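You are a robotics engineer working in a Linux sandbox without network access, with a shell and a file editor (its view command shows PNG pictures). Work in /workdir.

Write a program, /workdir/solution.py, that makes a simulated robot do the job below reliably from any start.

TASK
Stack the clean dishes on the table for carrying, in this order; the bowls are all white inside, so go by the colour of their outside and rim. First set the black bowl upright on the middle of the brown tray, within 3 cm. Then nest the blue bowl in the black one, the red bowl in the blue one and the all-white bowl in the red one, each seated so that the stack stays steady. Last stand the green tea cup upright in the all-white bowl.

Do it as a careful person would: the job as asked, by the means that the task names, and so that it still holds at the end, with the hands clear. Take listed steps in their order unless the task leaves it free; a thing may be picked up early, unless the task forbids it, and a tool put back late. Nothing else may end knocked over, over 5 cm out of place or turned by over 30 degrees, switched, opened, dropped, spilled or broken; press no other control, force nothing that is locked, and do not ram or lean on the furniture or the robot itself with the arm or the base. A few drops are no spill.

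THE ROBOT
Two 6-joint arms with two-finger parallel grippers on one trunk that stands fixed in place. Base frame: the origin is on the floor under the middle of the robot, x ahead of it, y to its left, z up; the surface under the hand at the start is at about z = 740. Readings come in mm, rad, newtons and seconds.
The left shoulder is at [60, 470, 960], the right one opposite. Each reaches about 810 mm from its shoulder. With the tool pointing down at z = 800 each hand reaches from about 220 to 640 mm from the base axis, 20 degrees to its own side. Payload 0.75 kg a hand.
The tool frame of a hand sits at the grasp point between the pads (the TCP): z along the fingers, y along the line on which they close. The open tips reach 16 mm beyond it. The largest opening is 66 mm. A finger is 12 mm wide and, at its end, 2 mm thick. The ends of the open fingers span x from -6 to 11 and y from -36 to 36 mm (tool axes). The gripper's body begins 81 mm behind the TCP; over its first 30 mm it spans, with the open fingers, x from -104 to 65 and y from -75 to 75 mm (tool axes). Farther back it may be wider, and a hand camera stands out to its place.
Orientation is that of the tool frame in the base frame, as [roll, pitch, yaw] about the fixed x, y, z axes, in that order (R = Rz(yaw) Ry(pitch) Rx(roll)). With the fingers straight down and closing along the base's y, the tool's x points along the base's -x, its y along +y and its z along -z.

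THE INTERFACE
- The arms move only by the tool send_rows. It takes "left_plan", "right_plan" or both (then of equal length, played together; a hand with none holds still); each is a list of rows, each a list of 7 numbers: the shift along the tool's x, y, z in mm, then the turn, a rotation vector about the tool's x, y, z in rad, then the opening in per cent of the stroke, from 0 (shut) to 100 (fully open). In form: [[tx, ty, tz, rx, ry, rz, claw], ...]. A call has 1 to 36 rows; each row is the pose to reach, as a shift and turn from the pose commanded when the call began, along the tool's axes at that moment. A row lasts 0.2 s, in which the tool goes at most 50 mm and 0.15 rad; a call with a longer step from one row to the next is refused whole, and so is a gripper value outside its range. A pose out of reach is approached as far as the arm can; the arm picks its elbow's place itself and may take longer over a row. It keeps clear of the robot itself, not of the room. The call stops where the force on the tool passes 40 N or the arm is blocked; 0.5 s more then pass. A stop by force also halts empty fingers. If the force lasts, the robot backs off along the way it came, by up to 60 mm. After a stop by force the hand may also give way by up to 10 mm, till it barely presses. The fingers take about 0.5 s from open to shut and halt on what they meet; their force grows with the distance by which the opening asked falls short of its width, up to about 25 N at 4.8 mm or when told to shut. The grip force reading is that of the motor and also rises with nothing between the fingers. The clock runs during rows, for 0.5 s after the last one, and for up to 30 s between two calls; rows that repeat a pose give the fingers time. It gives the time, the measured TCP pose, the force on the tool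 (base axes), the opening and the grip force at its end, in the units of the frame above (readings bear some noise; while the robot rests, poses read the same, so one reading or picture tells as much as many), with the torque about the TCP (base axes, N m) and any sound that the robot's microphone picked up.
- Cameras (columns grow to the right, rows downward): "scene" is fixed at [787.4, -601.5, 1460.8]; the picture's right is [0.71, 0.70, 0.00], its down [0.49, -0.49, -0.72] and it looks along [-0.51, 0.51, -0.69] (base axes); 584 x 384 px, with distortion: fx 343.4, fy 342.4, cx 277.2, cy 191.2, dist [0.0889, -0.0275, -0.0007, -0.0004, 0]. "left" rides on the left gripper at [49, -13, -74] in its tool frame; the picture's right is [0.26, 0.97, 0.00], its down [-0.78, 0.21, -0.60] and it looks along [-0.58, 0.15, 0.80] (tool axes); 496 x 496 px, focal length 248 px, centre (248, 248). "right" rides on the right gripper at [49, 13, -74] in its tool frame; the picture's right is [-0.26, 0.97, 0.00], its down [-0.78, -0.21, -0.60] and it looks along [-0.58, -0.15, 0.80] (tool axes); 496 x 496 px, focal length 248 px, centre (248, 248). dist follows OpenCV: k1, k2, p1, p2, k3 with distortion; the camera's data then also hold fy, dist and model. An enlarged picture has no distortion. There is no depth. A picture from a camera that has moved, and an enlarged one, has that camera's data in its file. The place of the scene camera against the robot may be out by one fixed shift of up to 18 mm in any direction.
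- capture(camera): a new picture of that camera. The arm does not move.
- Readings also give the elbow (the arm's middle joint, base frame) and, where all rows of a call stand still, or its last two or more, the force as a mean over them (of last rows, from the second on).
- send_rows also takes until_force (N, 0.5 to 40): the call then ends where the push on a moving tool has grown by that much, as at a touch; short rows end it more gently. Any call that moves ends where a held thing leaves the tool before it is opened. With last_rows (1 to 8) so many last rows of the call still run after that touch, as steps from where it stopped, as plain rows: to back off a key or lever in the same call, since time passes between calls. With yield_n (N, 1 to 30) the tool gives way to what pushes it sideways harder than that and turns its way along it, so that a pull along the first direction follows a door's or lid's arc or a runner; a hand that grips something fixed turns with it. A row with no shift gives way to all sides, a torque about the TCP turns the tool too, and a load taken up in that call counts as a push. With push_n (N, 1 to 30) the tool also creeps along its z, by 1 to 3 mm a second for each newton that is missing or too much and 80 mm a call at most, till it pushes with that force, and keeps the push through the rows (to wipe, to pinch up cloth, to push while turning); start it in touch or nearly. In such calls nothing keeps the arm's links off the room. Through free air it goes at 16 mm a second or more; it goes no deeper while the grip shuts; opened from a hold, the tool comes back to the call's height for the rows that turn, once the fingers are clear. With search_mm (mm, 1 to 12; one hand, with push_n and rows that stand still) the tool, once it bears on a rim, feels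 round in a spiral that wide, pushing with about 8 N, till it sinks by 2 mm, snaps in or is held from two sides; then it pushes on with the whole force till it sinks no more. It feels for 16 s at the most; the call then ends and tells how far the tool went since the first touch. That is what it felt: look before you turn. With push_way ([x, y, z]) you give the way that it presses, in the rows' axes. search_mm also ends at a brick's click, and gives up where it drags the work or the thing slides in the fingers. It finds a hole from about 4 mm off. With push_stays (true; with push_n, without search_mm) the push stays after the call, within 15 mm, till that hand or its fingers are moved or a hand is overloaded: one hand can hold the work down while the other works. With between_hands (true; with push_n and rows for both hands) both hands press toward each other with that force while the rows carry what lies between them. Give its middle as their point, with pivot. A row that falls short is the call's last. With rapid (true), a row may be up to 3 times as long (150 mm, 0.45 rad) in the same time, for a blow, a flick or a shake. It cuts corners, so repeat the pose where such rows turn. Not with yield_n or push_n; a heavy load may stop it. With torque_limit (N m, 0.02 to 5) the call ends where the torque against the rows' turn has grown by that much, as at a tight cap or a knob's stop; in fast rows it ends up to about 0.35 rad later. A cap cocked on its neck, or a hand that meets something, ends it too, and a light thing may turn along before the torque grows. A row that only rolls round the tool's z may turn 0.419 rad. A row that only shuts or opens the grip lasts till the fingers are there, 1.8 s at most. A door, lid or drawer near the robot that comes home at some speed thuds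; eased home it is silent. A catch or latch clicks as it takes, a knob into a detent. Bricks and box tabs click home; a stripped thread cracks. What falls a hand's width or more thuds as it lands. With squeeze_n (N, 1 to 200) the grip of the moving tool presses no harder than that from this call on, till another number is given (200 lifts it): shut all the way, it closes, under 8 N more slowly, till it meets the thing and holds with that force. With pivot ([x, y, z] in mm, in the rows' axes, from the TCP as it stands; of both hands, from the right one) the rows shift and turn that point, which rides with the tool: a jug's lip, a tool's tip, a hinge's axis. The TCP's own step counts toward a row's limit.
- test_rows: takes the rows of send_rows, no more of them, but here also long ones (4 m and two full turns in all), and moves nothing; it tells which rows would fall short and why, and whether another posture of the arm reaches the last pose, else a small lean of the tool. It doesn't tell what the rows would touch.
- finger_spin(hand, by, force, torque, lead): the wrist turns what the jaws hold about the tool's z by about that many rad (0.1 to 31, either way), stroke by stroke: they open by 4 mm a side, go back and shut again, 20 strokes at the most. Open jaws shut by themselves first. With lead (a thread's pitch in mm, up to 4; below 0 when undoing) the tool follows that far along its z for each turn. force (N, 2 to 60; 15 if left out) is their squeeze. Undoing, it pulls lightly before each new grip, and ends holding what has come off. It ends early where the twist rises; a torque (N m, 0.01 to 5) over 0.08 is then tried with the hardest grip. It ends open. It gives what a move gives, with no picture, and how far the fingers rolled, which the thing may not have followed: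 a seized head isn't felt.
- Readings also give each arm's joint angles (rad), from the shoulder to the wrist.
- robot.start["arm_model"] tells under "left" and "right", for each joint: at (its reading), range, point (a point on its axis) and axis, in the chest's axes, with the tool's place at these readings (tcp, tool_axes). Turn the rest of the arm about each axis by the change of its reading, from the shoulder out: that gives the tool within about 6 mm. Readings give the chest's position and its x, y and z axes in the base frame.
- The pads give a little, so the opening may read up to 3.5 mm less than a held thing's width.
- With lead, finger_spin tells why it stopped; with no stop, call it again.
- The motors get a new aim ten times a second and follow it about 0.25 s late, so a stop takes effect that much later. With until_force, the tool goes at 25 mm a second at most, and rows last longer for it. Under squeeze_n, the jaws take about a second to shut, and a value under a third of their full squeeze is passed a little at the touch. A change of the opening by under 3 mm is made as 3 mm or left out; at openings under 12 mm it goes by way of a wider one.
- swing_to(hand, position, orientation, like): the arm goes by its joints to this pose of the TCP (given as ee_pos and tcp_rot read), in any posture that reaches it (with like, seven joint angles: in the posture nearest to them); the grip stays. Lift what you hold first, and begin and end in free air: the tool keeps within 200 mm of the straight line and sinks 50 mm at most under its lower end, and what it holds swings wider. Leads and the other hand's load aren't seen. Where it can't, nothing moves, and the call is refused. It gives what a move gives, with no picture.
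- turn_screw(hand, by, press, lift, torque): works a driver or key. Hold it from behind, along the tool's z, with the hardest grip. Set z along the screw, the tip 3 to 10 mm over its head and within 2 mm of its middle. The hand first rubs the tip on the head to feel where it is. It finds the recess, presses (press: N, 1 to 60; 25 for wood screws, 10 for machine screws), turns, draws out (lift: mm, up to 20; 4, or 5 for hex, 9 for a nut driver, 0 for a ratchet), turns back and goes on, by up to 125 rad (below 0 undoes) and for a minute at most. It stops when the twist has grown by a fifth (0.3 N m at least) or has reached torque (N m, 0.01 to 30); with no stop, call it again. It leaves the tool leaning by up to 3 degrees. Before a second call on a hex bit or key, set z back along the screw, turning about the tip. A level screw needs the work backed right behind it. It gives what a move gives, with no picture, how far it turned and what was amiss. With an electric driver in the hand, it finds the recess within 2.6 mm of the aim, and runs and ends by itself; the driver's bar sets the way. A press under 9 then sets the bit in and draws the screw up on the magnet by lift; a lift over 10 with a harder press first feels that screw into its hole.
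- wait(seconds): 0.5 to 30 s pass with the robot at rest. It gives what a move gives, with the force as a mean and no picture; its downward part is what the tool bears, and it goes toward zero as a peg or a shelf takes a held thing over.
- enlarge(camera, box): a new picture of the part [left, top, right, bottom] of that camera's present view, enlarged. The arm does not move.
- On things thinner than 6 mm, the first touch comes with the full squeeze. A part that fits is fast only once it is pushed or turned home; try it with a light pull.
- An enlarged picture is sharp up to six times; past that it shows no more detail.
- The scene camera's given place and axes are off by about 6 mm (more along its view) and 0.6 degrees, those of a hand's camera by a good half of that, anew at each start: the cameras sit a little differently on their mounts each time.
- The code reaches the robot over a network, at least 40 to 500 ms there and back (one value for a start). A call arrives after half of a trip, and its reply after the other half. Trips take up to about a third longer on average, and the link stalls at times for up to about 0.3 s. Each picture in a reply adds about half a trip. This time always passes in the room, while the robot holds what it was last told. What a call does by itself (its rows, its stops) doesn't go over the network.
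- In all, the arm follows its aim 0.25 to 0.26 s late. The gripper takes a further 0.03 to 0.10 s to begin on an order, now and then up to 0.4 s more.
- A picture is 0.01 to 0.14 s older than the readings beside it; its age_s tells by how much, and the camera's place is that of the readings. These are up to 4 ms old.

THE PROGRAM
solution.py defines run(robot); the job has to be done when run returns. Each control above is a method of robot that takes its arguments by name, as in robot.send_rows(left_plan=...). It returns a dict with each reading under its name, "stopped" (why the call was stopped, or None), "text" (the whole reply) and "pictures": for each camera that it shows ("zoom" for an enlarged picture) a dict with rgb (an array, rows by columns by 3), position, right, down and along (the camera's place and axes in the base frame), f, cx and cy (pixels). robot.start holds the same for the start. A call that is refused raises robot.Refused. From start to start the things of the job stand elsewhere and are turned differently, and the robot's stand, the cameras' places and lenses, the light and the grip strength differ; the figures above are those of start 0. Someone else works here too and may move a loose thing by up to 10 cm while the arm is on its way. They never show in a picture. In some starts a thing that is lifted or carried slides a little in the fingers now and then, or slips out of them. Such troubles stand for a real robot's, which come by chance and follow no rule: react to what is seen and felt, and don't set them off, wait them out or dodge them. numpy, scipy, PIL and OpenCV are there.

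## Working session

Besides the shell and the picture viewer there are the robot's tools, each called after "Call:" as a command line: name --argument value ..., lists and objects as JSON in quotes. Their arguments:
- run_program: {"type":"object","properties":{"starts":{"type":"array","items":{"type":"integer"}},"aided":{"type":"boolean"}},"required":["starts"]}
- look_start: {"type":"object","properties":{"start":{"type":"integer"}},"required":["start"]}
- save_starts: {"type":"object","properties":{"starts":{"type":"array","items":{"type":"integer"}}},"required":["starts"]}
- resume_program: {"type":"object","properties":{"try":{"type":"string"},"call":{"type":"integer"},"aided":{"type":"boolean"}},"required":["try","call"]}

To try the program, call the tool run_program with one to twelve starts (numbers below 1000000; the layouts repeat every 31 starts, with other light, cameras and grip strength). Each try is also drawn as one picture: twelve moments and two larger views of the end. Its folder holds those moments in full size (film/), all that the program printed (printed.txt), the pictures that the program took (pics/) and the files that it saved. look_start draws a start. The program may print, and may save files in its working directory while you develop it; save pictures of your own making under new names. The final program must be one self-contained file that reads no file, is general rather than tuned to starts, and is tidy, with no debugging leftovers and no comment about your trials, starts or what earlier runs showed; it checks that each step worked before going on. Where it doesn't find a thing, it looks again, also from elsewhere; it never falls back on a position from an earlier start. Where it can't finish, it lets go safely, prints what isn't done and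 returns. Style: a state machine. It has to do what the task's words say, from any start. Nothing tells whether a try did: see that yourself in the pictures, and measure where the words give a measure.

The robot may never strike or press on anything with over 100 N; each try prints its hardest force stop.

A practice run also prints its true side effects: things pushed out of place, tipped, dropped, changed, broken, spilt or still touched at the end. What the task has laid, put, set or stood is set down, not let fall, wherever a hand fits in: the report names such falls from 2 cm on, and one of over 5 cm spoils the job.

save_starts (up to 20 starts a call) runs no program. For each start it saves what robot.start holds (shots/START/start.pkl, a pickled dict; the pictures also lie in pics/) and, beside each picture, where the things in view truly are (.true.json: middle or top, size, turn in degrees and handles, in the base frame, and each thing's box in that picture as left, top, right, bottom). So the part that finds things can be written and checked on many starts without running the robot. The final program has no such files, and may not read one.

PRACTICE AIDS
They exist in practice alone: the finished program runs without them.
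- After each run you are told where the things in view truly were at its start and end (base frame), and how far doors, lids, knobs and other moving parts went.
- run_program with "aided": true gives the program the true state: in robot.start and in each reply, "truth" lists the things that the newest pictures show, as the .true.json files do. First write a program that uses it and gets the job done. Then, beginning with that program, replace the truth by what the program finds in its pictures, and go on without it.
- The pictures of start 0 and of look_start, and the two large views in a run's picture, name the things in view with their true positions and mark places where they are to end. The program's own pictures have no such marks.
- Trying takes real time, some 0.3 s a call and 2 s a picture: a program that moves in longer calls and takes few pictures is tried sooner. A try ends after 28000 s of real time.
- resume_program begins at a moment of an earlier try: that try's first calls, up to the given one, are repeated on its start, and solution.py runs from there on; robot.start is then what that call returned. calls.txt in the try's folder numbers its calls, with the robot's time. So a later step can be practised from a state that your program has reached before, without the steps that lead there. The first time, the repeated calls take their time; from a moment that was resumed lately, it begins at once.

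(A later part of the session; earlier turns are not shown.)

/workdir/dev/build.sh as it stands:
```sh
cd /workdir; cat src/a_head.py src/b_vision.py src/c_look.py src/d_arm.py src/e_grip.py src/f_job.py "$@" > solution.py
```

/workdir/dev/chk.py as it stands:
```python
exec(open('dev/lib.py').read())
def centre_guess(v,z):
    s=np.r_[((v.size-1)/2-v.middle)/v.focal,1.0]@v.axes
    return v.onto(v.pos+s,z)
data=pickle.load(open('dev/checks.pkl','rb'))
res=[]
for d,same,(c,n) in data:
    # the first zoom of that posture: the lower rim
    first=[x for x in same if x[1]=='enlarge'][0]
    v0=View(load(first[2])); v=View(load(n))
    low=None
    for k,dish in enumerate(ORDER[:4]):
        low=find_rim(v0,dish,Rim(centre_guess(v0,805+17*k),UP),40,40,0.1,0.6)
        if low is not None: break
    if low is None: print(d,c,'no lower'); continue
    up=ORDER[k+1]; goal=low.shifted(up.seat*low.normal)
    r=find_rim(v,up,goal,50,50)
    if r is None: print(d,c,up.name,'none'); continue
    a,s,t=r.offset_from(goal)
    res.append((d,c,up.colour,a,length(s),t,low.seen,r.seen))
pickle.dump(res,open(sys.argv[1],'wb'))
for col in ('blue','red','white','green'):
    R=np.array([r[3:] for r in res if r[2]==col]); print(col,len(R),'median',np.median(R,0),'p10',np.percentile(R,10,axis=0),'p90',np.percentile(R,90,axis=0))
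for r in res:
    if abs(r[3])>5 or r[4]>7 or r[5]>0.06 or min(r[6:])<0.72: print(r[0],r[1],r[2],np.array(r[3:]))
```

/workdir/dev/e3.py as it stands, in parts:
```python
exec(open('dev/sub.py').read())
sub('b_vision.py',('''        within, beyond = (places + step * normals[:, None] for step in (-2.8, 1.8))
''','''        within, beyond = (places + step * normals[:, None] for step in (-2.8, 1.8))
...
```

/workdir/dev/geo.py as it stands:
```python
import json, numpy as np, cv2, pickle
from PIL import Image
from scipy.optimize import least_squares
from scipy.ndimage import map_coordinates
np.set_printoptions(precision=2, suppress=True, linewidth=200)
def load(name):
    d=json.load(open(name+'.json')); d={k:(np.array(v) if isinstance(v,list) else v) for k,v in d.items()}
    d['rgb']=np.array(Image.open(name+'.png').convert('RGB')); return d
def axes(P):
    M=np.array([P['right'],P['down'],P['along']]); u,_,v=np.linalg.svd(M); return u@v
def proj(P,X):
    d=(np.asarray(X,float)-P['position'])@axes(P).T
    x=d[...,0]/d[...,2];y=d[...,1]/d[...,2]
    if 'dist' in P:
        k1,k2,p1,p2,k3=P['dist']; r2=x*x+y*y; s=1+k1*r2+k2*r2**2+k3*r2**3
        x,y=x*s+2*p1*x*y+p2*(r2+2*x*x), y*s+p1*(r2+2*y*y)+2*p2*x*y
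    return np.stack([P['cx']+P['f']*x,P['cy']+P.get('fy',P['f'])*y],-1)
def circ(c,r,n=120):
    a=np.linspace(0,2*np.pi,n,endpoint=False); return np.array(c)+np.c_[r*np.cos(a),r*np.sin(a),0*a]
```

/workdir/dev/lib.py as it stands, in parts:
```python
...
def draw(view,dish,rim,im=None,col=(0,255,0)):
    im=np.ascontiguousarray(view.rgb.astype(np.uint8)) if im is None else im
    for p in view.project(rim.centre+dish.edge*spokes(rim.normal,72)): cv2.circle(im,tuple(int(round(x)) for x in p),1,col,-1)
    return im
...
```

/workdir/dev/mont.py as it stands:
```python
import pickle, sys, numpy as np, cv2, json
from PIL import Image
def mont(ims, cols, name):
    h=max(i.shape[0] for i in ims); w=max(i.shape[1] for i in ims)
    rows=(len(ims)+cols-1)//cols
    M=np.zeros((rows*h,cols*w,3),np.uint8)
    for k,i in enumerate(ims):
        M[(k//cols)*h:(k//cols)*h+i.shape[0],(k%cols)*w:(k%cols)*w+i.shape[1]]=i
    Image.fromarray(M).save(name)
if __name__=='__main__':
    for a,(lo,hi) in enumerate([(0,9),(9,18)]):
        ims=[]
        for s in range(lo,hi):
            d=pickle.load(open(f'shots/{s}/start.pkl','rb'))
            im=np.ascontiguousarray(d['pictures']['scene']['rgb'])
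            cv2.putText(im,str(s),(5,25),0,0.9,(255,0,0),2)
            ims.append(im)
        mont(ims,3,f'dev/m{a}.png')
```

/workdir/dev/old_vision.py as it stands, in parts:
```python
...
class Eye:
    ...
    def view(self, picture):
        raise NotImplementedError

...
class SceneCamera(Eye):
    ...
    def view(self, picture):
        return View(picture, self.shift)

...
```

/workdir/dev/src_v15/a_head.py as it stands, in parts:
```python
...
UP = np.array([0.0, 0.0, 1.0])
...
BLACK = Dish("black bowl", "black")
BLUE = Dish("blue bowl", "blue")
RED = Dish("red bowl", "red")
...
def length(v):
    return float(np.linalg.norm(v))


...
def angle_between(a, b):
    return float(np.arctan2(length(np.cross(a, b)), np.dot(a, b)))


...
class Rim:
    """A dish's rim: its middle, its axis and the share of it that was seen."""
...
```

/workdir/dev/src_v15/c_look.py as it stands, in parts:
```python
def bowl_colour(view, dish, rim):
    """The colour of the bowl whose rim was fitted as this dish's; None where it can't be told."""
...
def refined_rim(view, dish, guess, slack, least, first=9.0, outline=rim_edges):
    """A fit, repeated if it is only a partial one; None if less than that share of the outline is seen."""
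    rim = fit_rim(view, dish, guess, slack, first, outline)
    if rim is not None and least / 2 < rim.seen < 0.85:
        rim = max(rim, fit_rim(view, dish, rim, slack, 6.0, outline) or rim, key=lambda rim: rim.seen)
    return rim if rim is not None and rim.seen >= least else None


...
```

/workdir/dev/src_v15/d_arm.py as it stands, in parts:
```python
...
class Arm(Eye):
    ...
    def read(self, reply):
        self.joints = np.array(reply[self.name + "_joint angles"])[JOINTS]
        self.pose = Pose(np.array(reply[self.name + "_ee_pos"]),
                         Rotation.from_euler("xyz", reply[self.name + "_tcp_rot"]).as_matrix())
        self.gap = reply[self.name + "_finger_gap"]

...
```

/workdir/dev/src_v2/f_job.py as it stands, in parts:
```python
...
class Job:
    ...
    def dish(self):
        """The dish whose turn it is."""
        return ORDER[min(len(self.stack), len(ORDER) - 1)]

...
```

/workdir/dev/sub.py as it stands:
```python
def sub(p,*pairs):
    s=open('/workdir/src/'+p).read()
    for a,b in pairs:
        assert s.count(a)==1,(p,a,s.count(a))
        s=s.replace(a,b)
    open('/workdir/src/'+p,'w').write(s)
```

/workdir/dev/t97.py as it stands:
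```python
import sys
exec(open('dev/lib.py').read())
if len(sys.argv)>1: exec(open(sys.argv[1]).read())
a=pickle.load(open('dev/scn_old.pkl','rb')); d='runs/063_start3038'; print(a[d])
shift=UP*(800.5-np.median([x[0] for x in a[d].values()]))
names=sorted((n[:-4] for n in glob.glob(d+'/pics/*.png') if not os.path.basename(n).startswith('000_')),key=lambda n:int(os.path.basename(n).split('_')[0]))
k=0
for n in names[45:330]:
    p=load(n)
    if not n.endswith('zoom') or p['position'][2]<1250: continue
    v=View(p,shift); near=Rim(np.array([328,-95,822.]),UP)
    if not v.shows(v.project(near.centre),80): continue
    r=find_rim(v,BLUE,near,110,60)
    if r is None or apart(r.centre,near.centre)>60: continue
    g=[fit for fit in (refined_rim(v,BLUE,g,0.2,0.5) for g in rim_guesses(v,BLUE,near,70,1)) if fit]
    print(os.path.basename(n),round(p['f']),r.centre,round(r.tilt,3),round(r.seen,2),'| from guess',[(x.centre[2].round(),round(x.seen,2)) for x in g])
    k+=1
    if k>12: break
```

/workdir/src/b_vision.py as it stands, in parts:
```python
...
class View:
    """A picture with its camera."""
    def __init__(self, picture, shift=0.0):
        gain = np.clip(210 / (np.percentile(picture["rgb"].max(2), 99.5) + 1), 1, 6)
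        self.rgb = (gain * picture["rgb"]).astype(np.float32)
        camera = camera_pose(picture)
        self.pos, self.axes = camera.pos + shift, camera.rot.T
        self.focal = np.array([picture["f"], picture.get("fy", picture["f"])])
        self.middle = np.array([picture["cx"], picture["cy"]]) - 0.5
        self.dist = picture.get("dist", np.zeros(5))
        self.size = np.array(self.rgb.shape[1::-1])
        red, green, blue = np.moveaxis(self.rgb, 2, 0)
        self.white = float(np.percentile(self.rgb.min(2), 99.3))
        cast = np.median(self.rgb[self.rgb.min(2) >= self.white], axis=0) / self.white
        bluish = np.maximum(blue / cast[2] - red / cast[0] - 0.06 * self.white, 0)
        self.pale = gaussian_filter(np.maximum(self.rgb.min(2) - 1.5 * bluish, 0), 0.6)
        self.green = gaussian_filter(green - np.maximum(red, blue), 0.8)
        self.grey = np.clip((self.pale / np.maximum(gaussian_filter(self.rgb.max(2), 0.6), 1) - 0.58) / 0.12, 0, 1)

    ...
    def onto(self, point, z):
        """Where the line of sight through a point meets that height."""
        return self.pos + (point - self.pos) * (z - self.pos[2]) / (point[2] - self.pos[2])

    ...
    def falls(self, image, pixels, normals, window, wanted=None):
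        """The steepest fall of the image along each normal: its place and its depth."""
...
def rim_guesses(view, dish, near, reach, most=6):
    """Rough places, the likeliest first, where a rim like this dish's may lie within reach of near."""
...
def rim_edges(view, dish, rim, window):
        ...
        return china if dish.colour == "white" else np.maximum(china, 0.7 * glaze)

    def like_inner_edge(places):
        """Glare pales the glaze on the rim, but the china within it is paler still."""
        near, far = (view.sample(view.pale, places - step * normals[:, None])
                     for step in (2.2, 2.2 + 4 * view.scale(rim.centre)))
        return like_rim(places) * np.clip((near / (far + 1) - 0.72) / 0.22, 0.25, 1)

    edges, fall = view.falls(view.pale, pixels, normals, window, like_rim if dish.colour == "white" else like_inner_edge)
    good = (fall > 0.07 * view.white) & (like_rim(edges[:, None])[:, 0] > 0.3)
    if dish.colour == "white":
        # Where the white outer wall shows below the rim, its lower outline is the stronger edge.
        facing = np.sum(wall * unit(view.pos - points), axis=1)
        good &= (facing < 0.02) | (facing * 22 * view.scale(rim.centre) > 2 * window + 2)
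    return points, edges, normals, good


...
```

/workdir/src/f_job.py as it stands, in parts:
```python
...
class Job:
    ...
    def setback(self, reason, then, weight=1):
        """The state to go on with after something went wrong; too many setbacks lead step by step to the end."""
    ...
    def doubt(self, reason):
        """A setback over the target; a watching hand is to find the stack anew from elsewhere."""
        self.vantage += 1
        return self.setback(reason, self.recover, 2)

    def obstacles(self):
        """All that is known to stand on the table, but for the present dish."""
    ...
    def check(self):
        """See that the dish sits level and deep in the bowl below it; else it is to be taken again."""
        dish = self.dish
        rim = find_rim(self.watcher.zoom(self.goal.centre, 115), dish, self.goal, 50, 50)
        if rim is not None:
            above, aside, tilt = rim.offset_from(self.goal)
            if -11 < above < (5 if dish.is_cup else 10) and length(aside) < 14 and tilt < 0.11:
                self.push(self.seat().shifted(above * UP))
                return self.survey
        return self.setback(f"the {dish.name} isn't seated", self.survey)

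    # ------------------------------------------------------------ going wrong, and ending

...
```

View /workdir/dev/m.png

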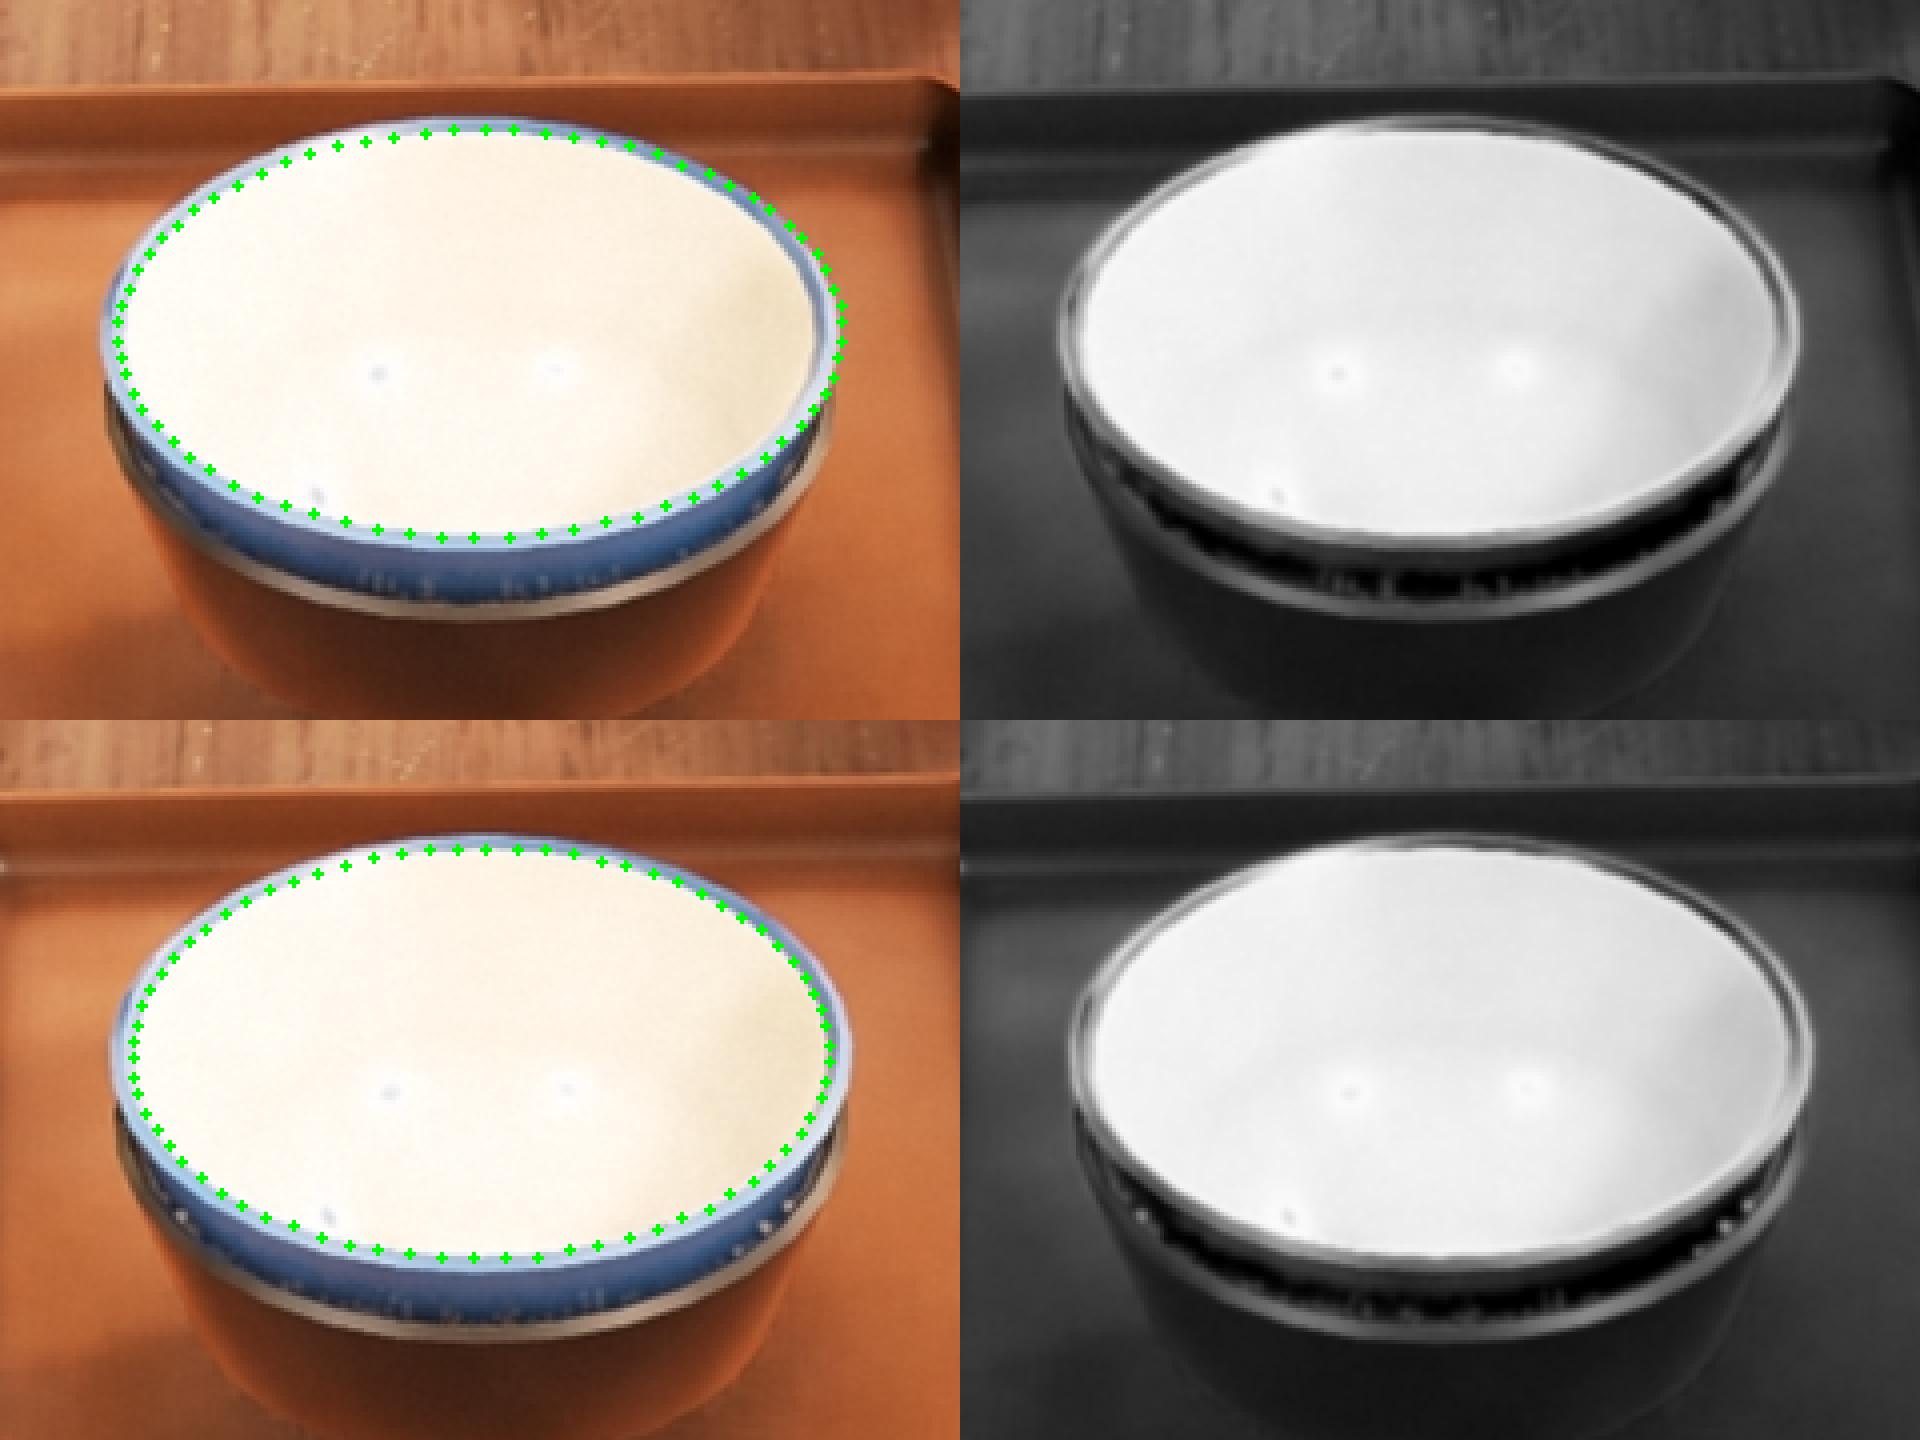

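```bash
cd /workdir; cat > dev/e4.py <<'E'
exec(open('dev/sub.py').read())
sub('b_vision.py',('''        bluish = np.maximum(blue / cast[2] - red / cast[0] - 0.06 * self.white, 0)
        self.pale = gaussian_filter(np.maximum(self.rgb.min(2) - 1.5 * bluish, 0), 0.6)
''','''        tint = blue / cast[2] - red / cast[0]
        bluish = np.maximum(tint - 0.06 * self.white, 0)
        self.pale = gaussian_filter(np.maximum(self.rgb.min(2) - 1.5 * bluish, 0), 0.6)
        self.warm = self.pale - 1.5 * gaussian_filter(np.clip(tint, -0.15 * self.white, 0.2 * self.white), 0.6)
'''),
('''    edges, fall = view.falls(view.pale, pixels, normals, window, like_rim if dish.colour == "white" else like_inner_edge)
''','''    image = view.warm if dish.colour == "blue" else view.pale
    edges, fall = view.falls(image, pixels, normals, window, like_rim if dish.colour == "white" else like_inner_edge)
'''))
E
python dev/e4.py; (python dev/t97.py dev/old_vision.py > dev/o1.txt &  python dev/t97.py > dev/o2.txt; wait); tail -n +2 dev/o1.txt; tail -n +2 dev/o2.txt
(python dev/scn.py dev/scn_old.pkl dev/old_vision.py > dev/o1.txt &  python dev/scn.py dev/scn_C.pkl > dev/o2.txt; wait); cat dev/o1.txt dev/o2.txt
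```

```text
114_zoom 1468 [ 329.04 -116.5   835.33] 0.047 0.7 | from guess [(np.float64(835.0), 0.69)]
122_zoom 882 [ 329.65 -141.04  853.27] 0.002 0.91 | from guess [(np.float64(853.0), 0.91)]
124_zoom 1016 [ 329.51 -140.51  852.72] 0.007 0.99 | from guess [(np.float64(853.0), 0.99)]
202_zoom 1460 [ 329.58 -123.44  837.28] 0.046 0.65 | from guess [(np.float64(837.0), 0.65)]
210_zoom 882 [ 330.13 -144.59  852.81] 0.001 0.94 | from guess [(np.float64(853.0), 0.94)]
211_zoom 999 [ 330.05 -144.82  852.88] 0.007 0.94 | from guess [(np.float64(853.0), 0.95)]
213_zoom 1460 [ 329.59 -124.46  838.04] 0.046 0.66 | from guess [(np.float64(838.0), 0.66)]
221_zoom 882 [ 330.15 -144.5   852.77] 0.002 0.93 | from guess [(np.float64(853.0), 0.94)]
222_zoom 1005 [ 330.08 -143.77  852.11] 0.006 0.94 | from guess [(np.float64(852.0), 0.93)]
324_zoom 1468 [ 324.62 -124.23  837.73] 0.046 0.71 | from guess [(np.float64(838.0), 0.71)]
332_zoom 882 [ 325.19 -145.68  853.45] 0.003 0.94 | from guess [(np.float64(854.0), 0.94)]
333_zoom 1005 [ 325.14 -144.93  852.85] 0.007 0.97 | from guess [(np.float64(853.0), 0.98)]
335_zoom 1468 [ 324.66 -124.34  837.78] 0.046 0.69 | from guess [(np.float64(838.0), 0.67)]
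114_zoom 1468 [328.7  -92.9  818.36] 0.006 0.88 | from guess [(np.float64(818.0), 0.87)]
122_zoom 882 [328.95 -90.71 815.77] 0.025 0.78 | from guess [(np.float64(816.0), 0.78)]
124_zoom 1016 [328.87 -93.54 817.84] 0.02 0.76 | from guess [(np.float64(819.0), 0.76)]
202_zoom 1460 [329.26 -97.25 818.34] 0.006 0.93 | from guess [(np.float64(818.0), 0.9)]
210_zoom 882 [329.46 -96.17 816.6 ] 0.023 0.74 | from guess [(np.float64(817.0), 0.73)]
211_zoom 999 [ 329.85 -100.08  819.34] 0.021 0.74 | from guess [(np.float64(820.0), 0.74)]
213_zoom 1460 [329.22 -97.39 818.45] 0.006 0.93 | from guess [(np.float64(819.0), 0.91)]
221_zoom 882 [329.45 -96.   816.54] 0.023 0.76 | from guess [(np.float64(817.0), 0.72)]
222_zoom 1005 [329.67 -99.48 818.82] 0.021 0.72 | from guess [(np.float64(819.0), 0.73)]
324_zoom 1468 [324.03 -97.55 818.45] 0.006 0.92 | from guess [(np.float64(819.0), 0.92)]
332_zoom 882 [324.25 -96.26 816.46] 0.022 0.73 | from guess [(np.float64(816.0), 0.73)]
333_zoom 1005 [324.19 -97.33 817.29] 0.021 0.72 | from guess [(np.float64(818.0), 0.72)]
335_zoom 1468 [324.01 -97.6  818.49] 0.006 0.92 | from guess [(np.float64(819.0), 0.92)]
black 58 dz pct [-3.52 -2.41  0.02  2.09  3.42] tilt [0.01 0.02 0.02] seen [0.79 0.81 0.92]
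blue 58 dz pct [-2.09 -0.54  2.32  8.23 12.66] tilt [0.01 0.02 0.04] seen [0.78 0.81 0.92]
red 56 dz pct [-6.08 -3.96 -0.77  1.3   2.09] tilt [0.01 0.02 0.02] seen [0.81 0.83 0.94]
white 58 dz pct [-5.8  -3.83 -0.87  2.52  3.54] tilt [0.01 0.02 0.02] seen [0.74 0.76 0.9 ]
black 58 dz pct [-3.91 -2.68 -0.03  2.34  3.64] tilt [0.01 0.02 0.02] seen [0.77 0.82 0.92]
blue 58 dz pct [-3.06 -1.16  0.88  5.75  9.46] tilt [0.01 0.02 0.02] seen [0.83 0.87 0.94]
red 56 dz pct [-6.12 -3.94 -0.52  1.78  2.9 ] tilt [0.01 0.02 0.02] seen [0.81 0.83 0.94]
white 58 dz pct [-5.15 -3.22 -0.66  3.14  4.49] tilt [0.01 0.02 0.02] seen [0.74 0.76 0.9 ]
```

```bash
cd /workdir; python dev/chk.py dev/chk_C.pkl | grep -v " white\| green"
```

```text
blue 66 median [-1.8   1.76  0.01  0.96  0.93] p10 [-3.26  0.57  0.    0.92  0.86] p90 [5.52 3.36 0.02 0.98 0.97]
red 55 median [0.85 0.82 0.01 0.94 0.91] p10 [-4.44  0.27  0.    0.91  0.88] p90 [4.32 2.29 0.02 0.98 0.94]
white 57 median [2.32 0.6  0.01 0.95 0.92] p10 [-5.54  0.21  0.    0.91  0.91] p90 [4.96 1.61 0.02 0.98 0.93]
green 52 median [0.79 1.74 0.01 0.92 0.95] p10 [0.07 0.99 0.   0.92 0.91] p90 [1.61 3.45 0.02 0.93 0.99]
runs/041_start22 83 blue [5.75 1.86 0.02 0.96 0.9 ]
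runs/041_start22 121 red [5.24 2.09 0.02 0.98 0.9 ]
runs/041_start23 101 blue [5.62 2.24 0.05 0.92 0.76]
runs/041_start30 83 blue [5.33 1.84 0.01 0.97 0.92]
runs/052_start1015 156 red [5.18 1.31 0.   0.91 0.88]
runs/052_start1022 85 blue [5.33 3.01 0.01 0.97 0.88]
runs/061_start2022 94 blue [5.41 2.87 0.01 0.97 0.97]
runs/061_start2023 85 blue [5.5  3.26 0.02 0.97 0.9 ]
runs/062_start3020 104 blue [5.68 2.08 0.03 0.94 0.89]
runs/062_start3022 83 blue [5.54 1.07 0.01 0.94 0.95]
runs/063_start3033 82 blue [5.33 4.53 0.02 0.93 0.92]
runs/063_start3034 118 red [-7.09  0.3   0.01  0.98  0.92]
runs/063_start3035 102 blue [5.84 4.1  0.02 0.94 0.83]
runs/063_start3036 124 red [-5.11  0.82  0.    0.94  0.9 ]
runs/063_start3037 99 blue [5.45 1.94 0.01 0.96 0.92]
runs/063_start3038 1073 blue [6.72 5.29 0.02 0.95 0.83]
runs/063_start3038 1157 blue [6.41 1.73 0.03 0.96 0.86]
runs/063_start3039 126 blue [5.47 0.97 0.02 0.94 0.94]
runs/063_start3040 100 blue [5.23 1.47 0.01 0.96 0.91]
```

```bash
cd /workdir; cat > dev/cmp.py <<'E'
import sys
exec(open('dev/lib.py').read())
old={}
for f in ('a_head','b_vision','c_look'): exec(open(f'dev/src_v15/{f}.py').read(),old) if False else None
import types
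m=types.ModuleType('oldv'); sys.modules['oldv']=m
exec(''.join(open(f'dev/src_v15/{f}.py').read() for f in ('a_head','b_vision','c_look')),m.__dict__)
def centre_guess(v,z):
    s=np.r_[((v.size-1)/2-v.middle)/v.focal,1.0]@v.axes
    return v.onto(v.pos+s,z)
rows=[]
for d in sorted(sum((glob.glob('runs/'+g) for g in sys.argv[2:]),[])):
    names=sorted((n[:-4] for n in glob.glob(d+'/pics/*.png') if not os.path.basename(n).startswith('000_')),key=lambda n:int(os.path.basename(n).split('_')[0]))
    for n in names[:95]:
        p=load(n)
        if p['position'][2]>1300: continue
        v=View(p)
        if v.axes[2][2]>-0.3: continue
        z=min(815,v.pos[2]-70)
        for g in rim_guesses(v,BLACK,Rim(centre_guess(v,z),UP),90,1):
            r=m.refined_rim(v,m.BLACK,m.Rim(g.centre,g.normal),0.2,0.3)
            if r is None: continue
            col=m.bowl_colour(v,m.BLACK,r)
            if col not in('black','blue','red'): continue
            dish={'black':BLACK,'blue':BLUE,'red':RED}[col]
            q=refined_rim(v,dish,g,0.2,0.2)
            rows.append((n,col,r.seen,q.seen if q else 0,length(q.centre-r.centre) if q else 99,angle_between(q.normal,r.normal) if q else 9,length(r.centre-v.pos)))
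pickle.dump(rows,open(sys.argv[1],'wb'))
E
(python dev/cmp.py dev/c1.pkl '063_*' '061_start201*' & python dev/cmp.py dev/c2.pkl '062_*' '061_start202[0-3]'; wait); python - <<'E'
import pickle,numpy as np
np.set_printoptions(precision=3,suppress=True)
rows=pickle.load(open('dev/c1.pkl','rb'))+pickle.load(open('dev/c2.pkl','rb'))
for col in ('black','blue','red'):
    R=np.array([r[2:] for r in rows if r[1]==col]); print(col,len(R),'seen old',R[:,0].mean().round(3),'new',R[:,1].mean().round(3),'dseen pct',np.percentile(R[:,1]-R[:,0],[0,2,50,98,100]),'shift',np.percentile(R[:,2],[50,90,98]))
for r in rows:
    if r[3]<r[2]-0.05 or r[4]>4: print(r[0][5:],r[1],np.round(r[2:],2))
E
```

```text
black 197 seen old 0.692 new 0.705 dseen pct [-0.021 -0.008  0.     0.07   0.16 ] shift [0.036 0.137 0.54 ]
blue 315 seen old 0.737 new 0.775 dseen pct [-0.479 -0.007  0.028  0.199  0.542] shift [ 0.426  0.959 37.21 ]
red 295 seen old 0.77 new 0.784 dseen pct [-0.035 -0.014  0.007  0.056  0.083] shift [0.039 0.168 4.888]
061_start2016/pics/089_zoom blue [  0.44   0.49  28.39   0.18 418.57]
061_start2016/pics/119_right blue [   0.78    0.8    31.04    0.04 1176.23]
061_start2016/pics/138_right blue [   0.69    0.72   16.36    0.01 1170.15]
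061_start2019/pics/021_left black [  0.48   0.64   7.48   0.03 113.17]
061_start2019/pics/080_zoom blue [  0.41   0.42   6.82   0.01 484.45]
063_start3032/pics/086_zoom blue [  0.32   0.36  12.58   0.08 517.06]
063_start3033/pics/079_zoom blue [  0.4    0.37  29.44   0.05 434.36]
063_start3035/pics/104_zoom blue [  0.38   0.39  28.94   0.25 346.85]
063_start3035/pics/146_zoom red [  0.4    0.49  17.28   0.2  365.69]
063_start3037/pics/096_right blue [  0.48   0.35  40.21   0.14 125.98]
063_start3037/pics/101_zoom blue [  0.44   0.47  37.45   0.08 385.32]
063_start3038/pics/093_zoom blue [  0.38   0.38  15.94   0.07 300.47]
063_start3038/pics/110_zoom blue [  0.59   0.84  18.17   0.06 336.79]
063_start3038/pics/183_zoom blue [  0.32   0.86  36.6    0.23 330.79]
063_start3038/pics/193_zoom blue [  0.58   0.77  11.41   0.02 343.9 ]
063_start3039/pics/130_zoom blue [  0.44   0.47  42.94   0.17 406.7 ]
063_start3039/pics/177_zoom red [  0.44   0.45 121.58   0.23 493.27]
063_start3041/pics/082_zoom blue [  0.33   0.85 239.15   0.35 544.82]
061_start2020/pics/162_right blue [  0.74   0.94   4.47   0.04 326.43]
061_start2022/pics/137_zoom red [  0.42   0.46  77.71   0.18 391.06]
061_start2023/pics/084_zoom blue [  0.56   0.79  15.01   0.04 307.69]
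061_start2023/pics/128_zoom red [  0.45   0.44  29.62   0.07 321.18]
062_start3020/pics/107_zoom blue [  0.34   0.37 264.34   0.59 622.27]
062_start3021/pics/129_zoom blue [  0.78   0.3   21.72   0.14 295.87]
062_start3022/pics/125_zoom red [  0.47   0.46  12.51   0.02 378.65]
062_start3023/pics/080_zoom blue [  0.35   0.36  73.74   0.14 408.78]
062_start3024/pics/124_zoom red [  0.48   0.45  13.95   0.1  391.45]
062_start3025/pics/087_zoom blue [  0.35   0.85  85.38   0.28 419.06]
062_start3028/pics/084_zoom blue [  0.42   0.46  11.1    0.02 458.05]
062_start3031/pics/086_zoom blue [  0.31   0.3    5.49   0.02 327.16]
```

```bash
cd /workdir; cat > dev/t99.py <<'E'
import sys
exec(open('dev/lib.py').read())
import types
m=types.ModuleType('oldv'); sys.modules['oldv']=m
exec(''.join(open(f'dev/src_v15/{f}.py').read() for f in ('a_head','b_vision','c_look')),m.__dict__)
def centre_guess(v,z):
    s=np.r_[((v.size-1)/2-v.middle)/v.focal,1.0]@v.axes
    return v.onto(v.pos+s,z)
ims=[]
for n in ('063_start3037/pics/096_right','062_start3021/pics/129_zoom'):
    v=View(load('runs/'+n)); z=min(815,v.pos[2]-70)
    g=rim_guesses(v,BLACK,Rim(centre_guess(v,z),UP),90,1)[0]
    r=m.refined_rim(v,m.BLACK,m.Rim(g.centre,g.normal),0.2,0.3); q=refined_rim(v,BLUE,g,0.2,0.2); q2=refined_rim(v,BLUE,Rim(r.centre+[2,2,3],UP),0.2,0.2)
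    print(g,r,q,q2,sep='\n')
    im=draw(v,BLUE,r); draw(v,BLUE,q,im,(255,0,0)); draw(v,BLUE,g,im,(255,255,0))
    ims+=[im,np.repeat(np.clip(v.warm*.7+30,0,255).astype(np.uint8)[...,None],3,2)]
mont(ims,4,'dev/m.png')
E
python dev/t99.py
```

```text
Rim(centre=array([ 331.27, -376.5 ,  797.18]), normal=array([0., 0., 1.]), seen=0.0)
Rim(centre=array([ 309.07, -335.74,  821.4 ]), normal=array([0.09, 0.04, 1.  ]), seen=0.4791666666666667)
Rim(centre=array([ 323.66, -365.02,  798.02]), normal=array([-0.03,  0.12,  0.99]), seen=0.3472222222222222)
Rim(centre=array([ 310.53, -338.53,  818.81]), normal=array([0.08, 0.05, 1.  ]), seen=0.4861111111111111)
Rim(centre=array([394.77, -28.51, 761.5 ]), normal=array([0., 0., 1.]), seen=0.0)
Rim(centre=array([315.52, 127.94, 898.  ]), normal=array([-0.01, -0.06,  1.  ]), seen=0.7777777777777778)
Rim(centre=array([323.95, 118.92, 880.13]), normal=array([ 0.07, -0.19,  0.98]), seen=0.2986111111111111)
Rim(centre=array([315.72, 127.57, 897.76]), normal=array([-0.01, -0.07,  1.  ]), seen=0.8125)
```

View /workdir/dev/m.png

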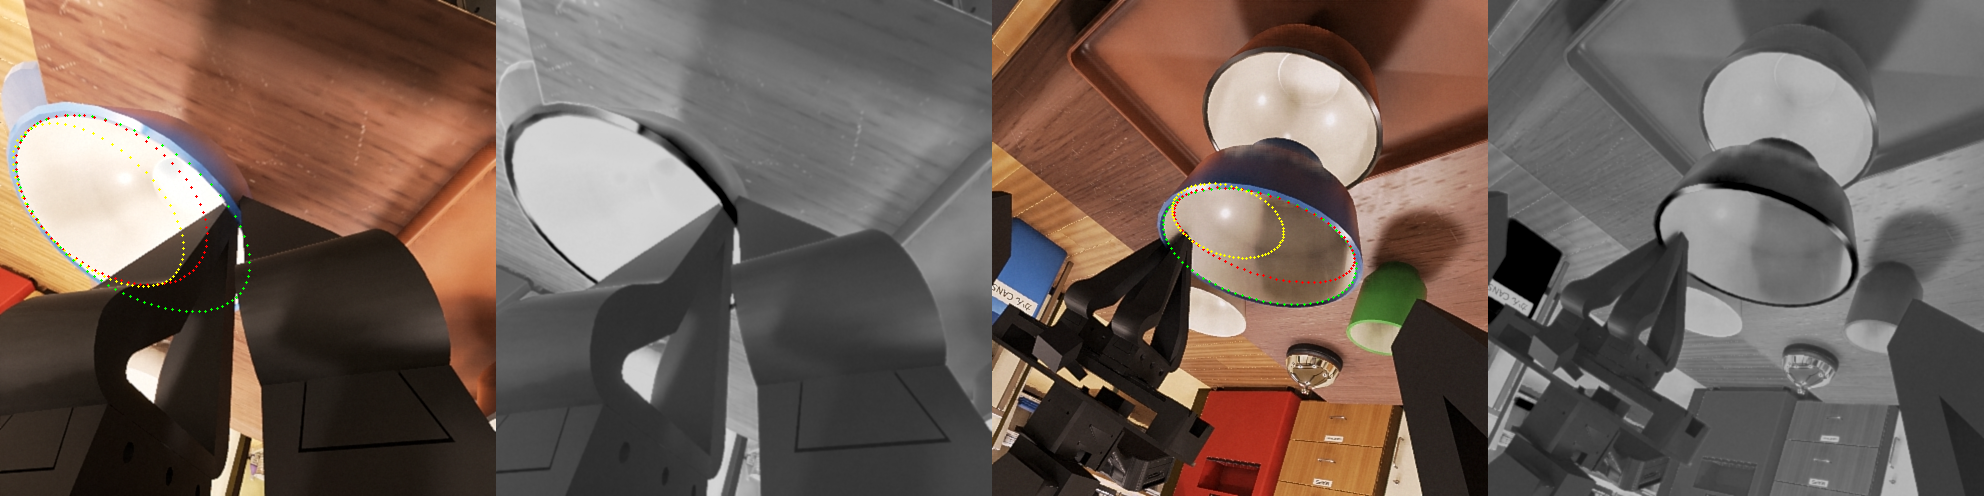

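```bash
cd /workdir; cat > dev/e5.py <<'E'
exec(open('dev/sub.py').read())
sub('b_vision.py',('''        """Glare pales the glaze on the rim, but the china within it is paler still."""''','''        """Glare pales the glaze on top of the rim, but the china within it is paler still."""'''))
sub('f_job.py',('''            if -11 < above < (5 if dish.is_cup else 10) and''','''            if -14 < above < (5 if dish.is_cup else 10) and'''),
('''        return self.setback(f"the {dish.name} isn't seated", self.survey)

    # ---''','''        self.vantage += 1
        return self.setback(f"the {dish.name} isn't seated", self.survey)

    # ---'''))
E
python dev/e5.py; sh dev/build.sh; python dev/lint.py; awk 'length>120' solution.py; diff dev/final_v15.py solution.py; cp solution.py dev/final_v16.py; rm -rf dev/src_v16; cp -r src dev/src_v16; md5sum solution.py
```

```text
once ['__matmul__']
view {'picture'}
pose {'dish'}
1929
223c223,224
<         bluish = np.maximum(blue / cast[2] - red / cast[0] - 0.06 * self.white, 0)
---
>         tint = blue / cast[2] - red / cast[0]
>         bluish = np.maximum(tint - 0.06 * self.white, 0)
224a226
>         self.warm = self.pale - 1.5 * gaussian_filter(np.clip(tint, -0.15 * self.white, 0.2 * self.white), 0.6)
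363c365,372
<     edges, fall = view.falls(view.pale, pixels, normals, window, like_rim)
---
>     def like_inner_edge(places):
>         """Glare pales the glaze on top of the rim, but the china within it is paler still."""
>         near, far = (view.sample(view.pale, places - step * normals[:, None])
>                      for step in (2.2, 2.2 + 4 * view.scale(rim.centre)))
>         return like_rim(places) * np.clip((near / (far + 1) - 0.72) / 0.22, 0.25, 1)
> 
>     image = view.warm if dish.colour == "blue" else view.pale
>     edges, fall = view.falls(image, pixels, normals, window, like_rim if dish.colour == "white" else like_inner_edge)
1852c1861
<             if -11 < above < (5 if dish.is_cup else 10) and length(aside) < 14 and tilt < 0.11:
---
>             if -14 < above < (5 if dish.is_cup else 10) and length(aside) < 14 and tilt < 0.11:
1854a1864
>         self.vantage += 1
13e904569e4c0297378cef8616d7f61c  solution.py
```

Call:
run_program --starts '[3038]'

```text
start 3038: the program ran to its end; ended at 409 s after 266 calls; force stops 0; side effects: none; picture: runs/064_start3038/film.png
truly, at the start (base frame, mm): rice bowl middle [258.0, 183.0, 771.0], turned -6.0 degrees; guest room tray middle [336.0, -81.0, 750.0], turned -87.0 degrees; rice bowl middle [310.0, -345.0, 771.0], turned 21.0 degrees; rice bowl middle [443.0, 195.0, 771.0], turned 141.0 degrees; rice bowl middle [555.0, -348.0, 771.0], turned -180.0 degrees; tea cup middle [595.0, -159.0, 778.0], turned -111.0 degrees; drink can middle [670.0, 150.0, 801.0], turned -60.0 degrees
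truly, at the end (base frame, mm): rice bowl middle [336.0, -85.0, 775.0], turned 93.0 degrees; guest room tray middle [336.0, -81.0, 750.0], turned -87.0 degrees; rice bowl middle [336.0, -84.0, 796.0], turned 146.0 degrees; rice bowl middle [336.0, -85.0, 817.0], turned 135.0 degrees; rice bowl middle [336.0, -85.0, 839.0], turned -67.0 degrees; tea cup middle [335.0, -84.0, 857.0], turned -82.0 degrees
Setback: a move was stopped (stopped in row 9 (left hand): the held thing left the tool; the commanded pose is now the measured one).
Done: the four bowls are nested on the tray and the cup stands in the top one.
```

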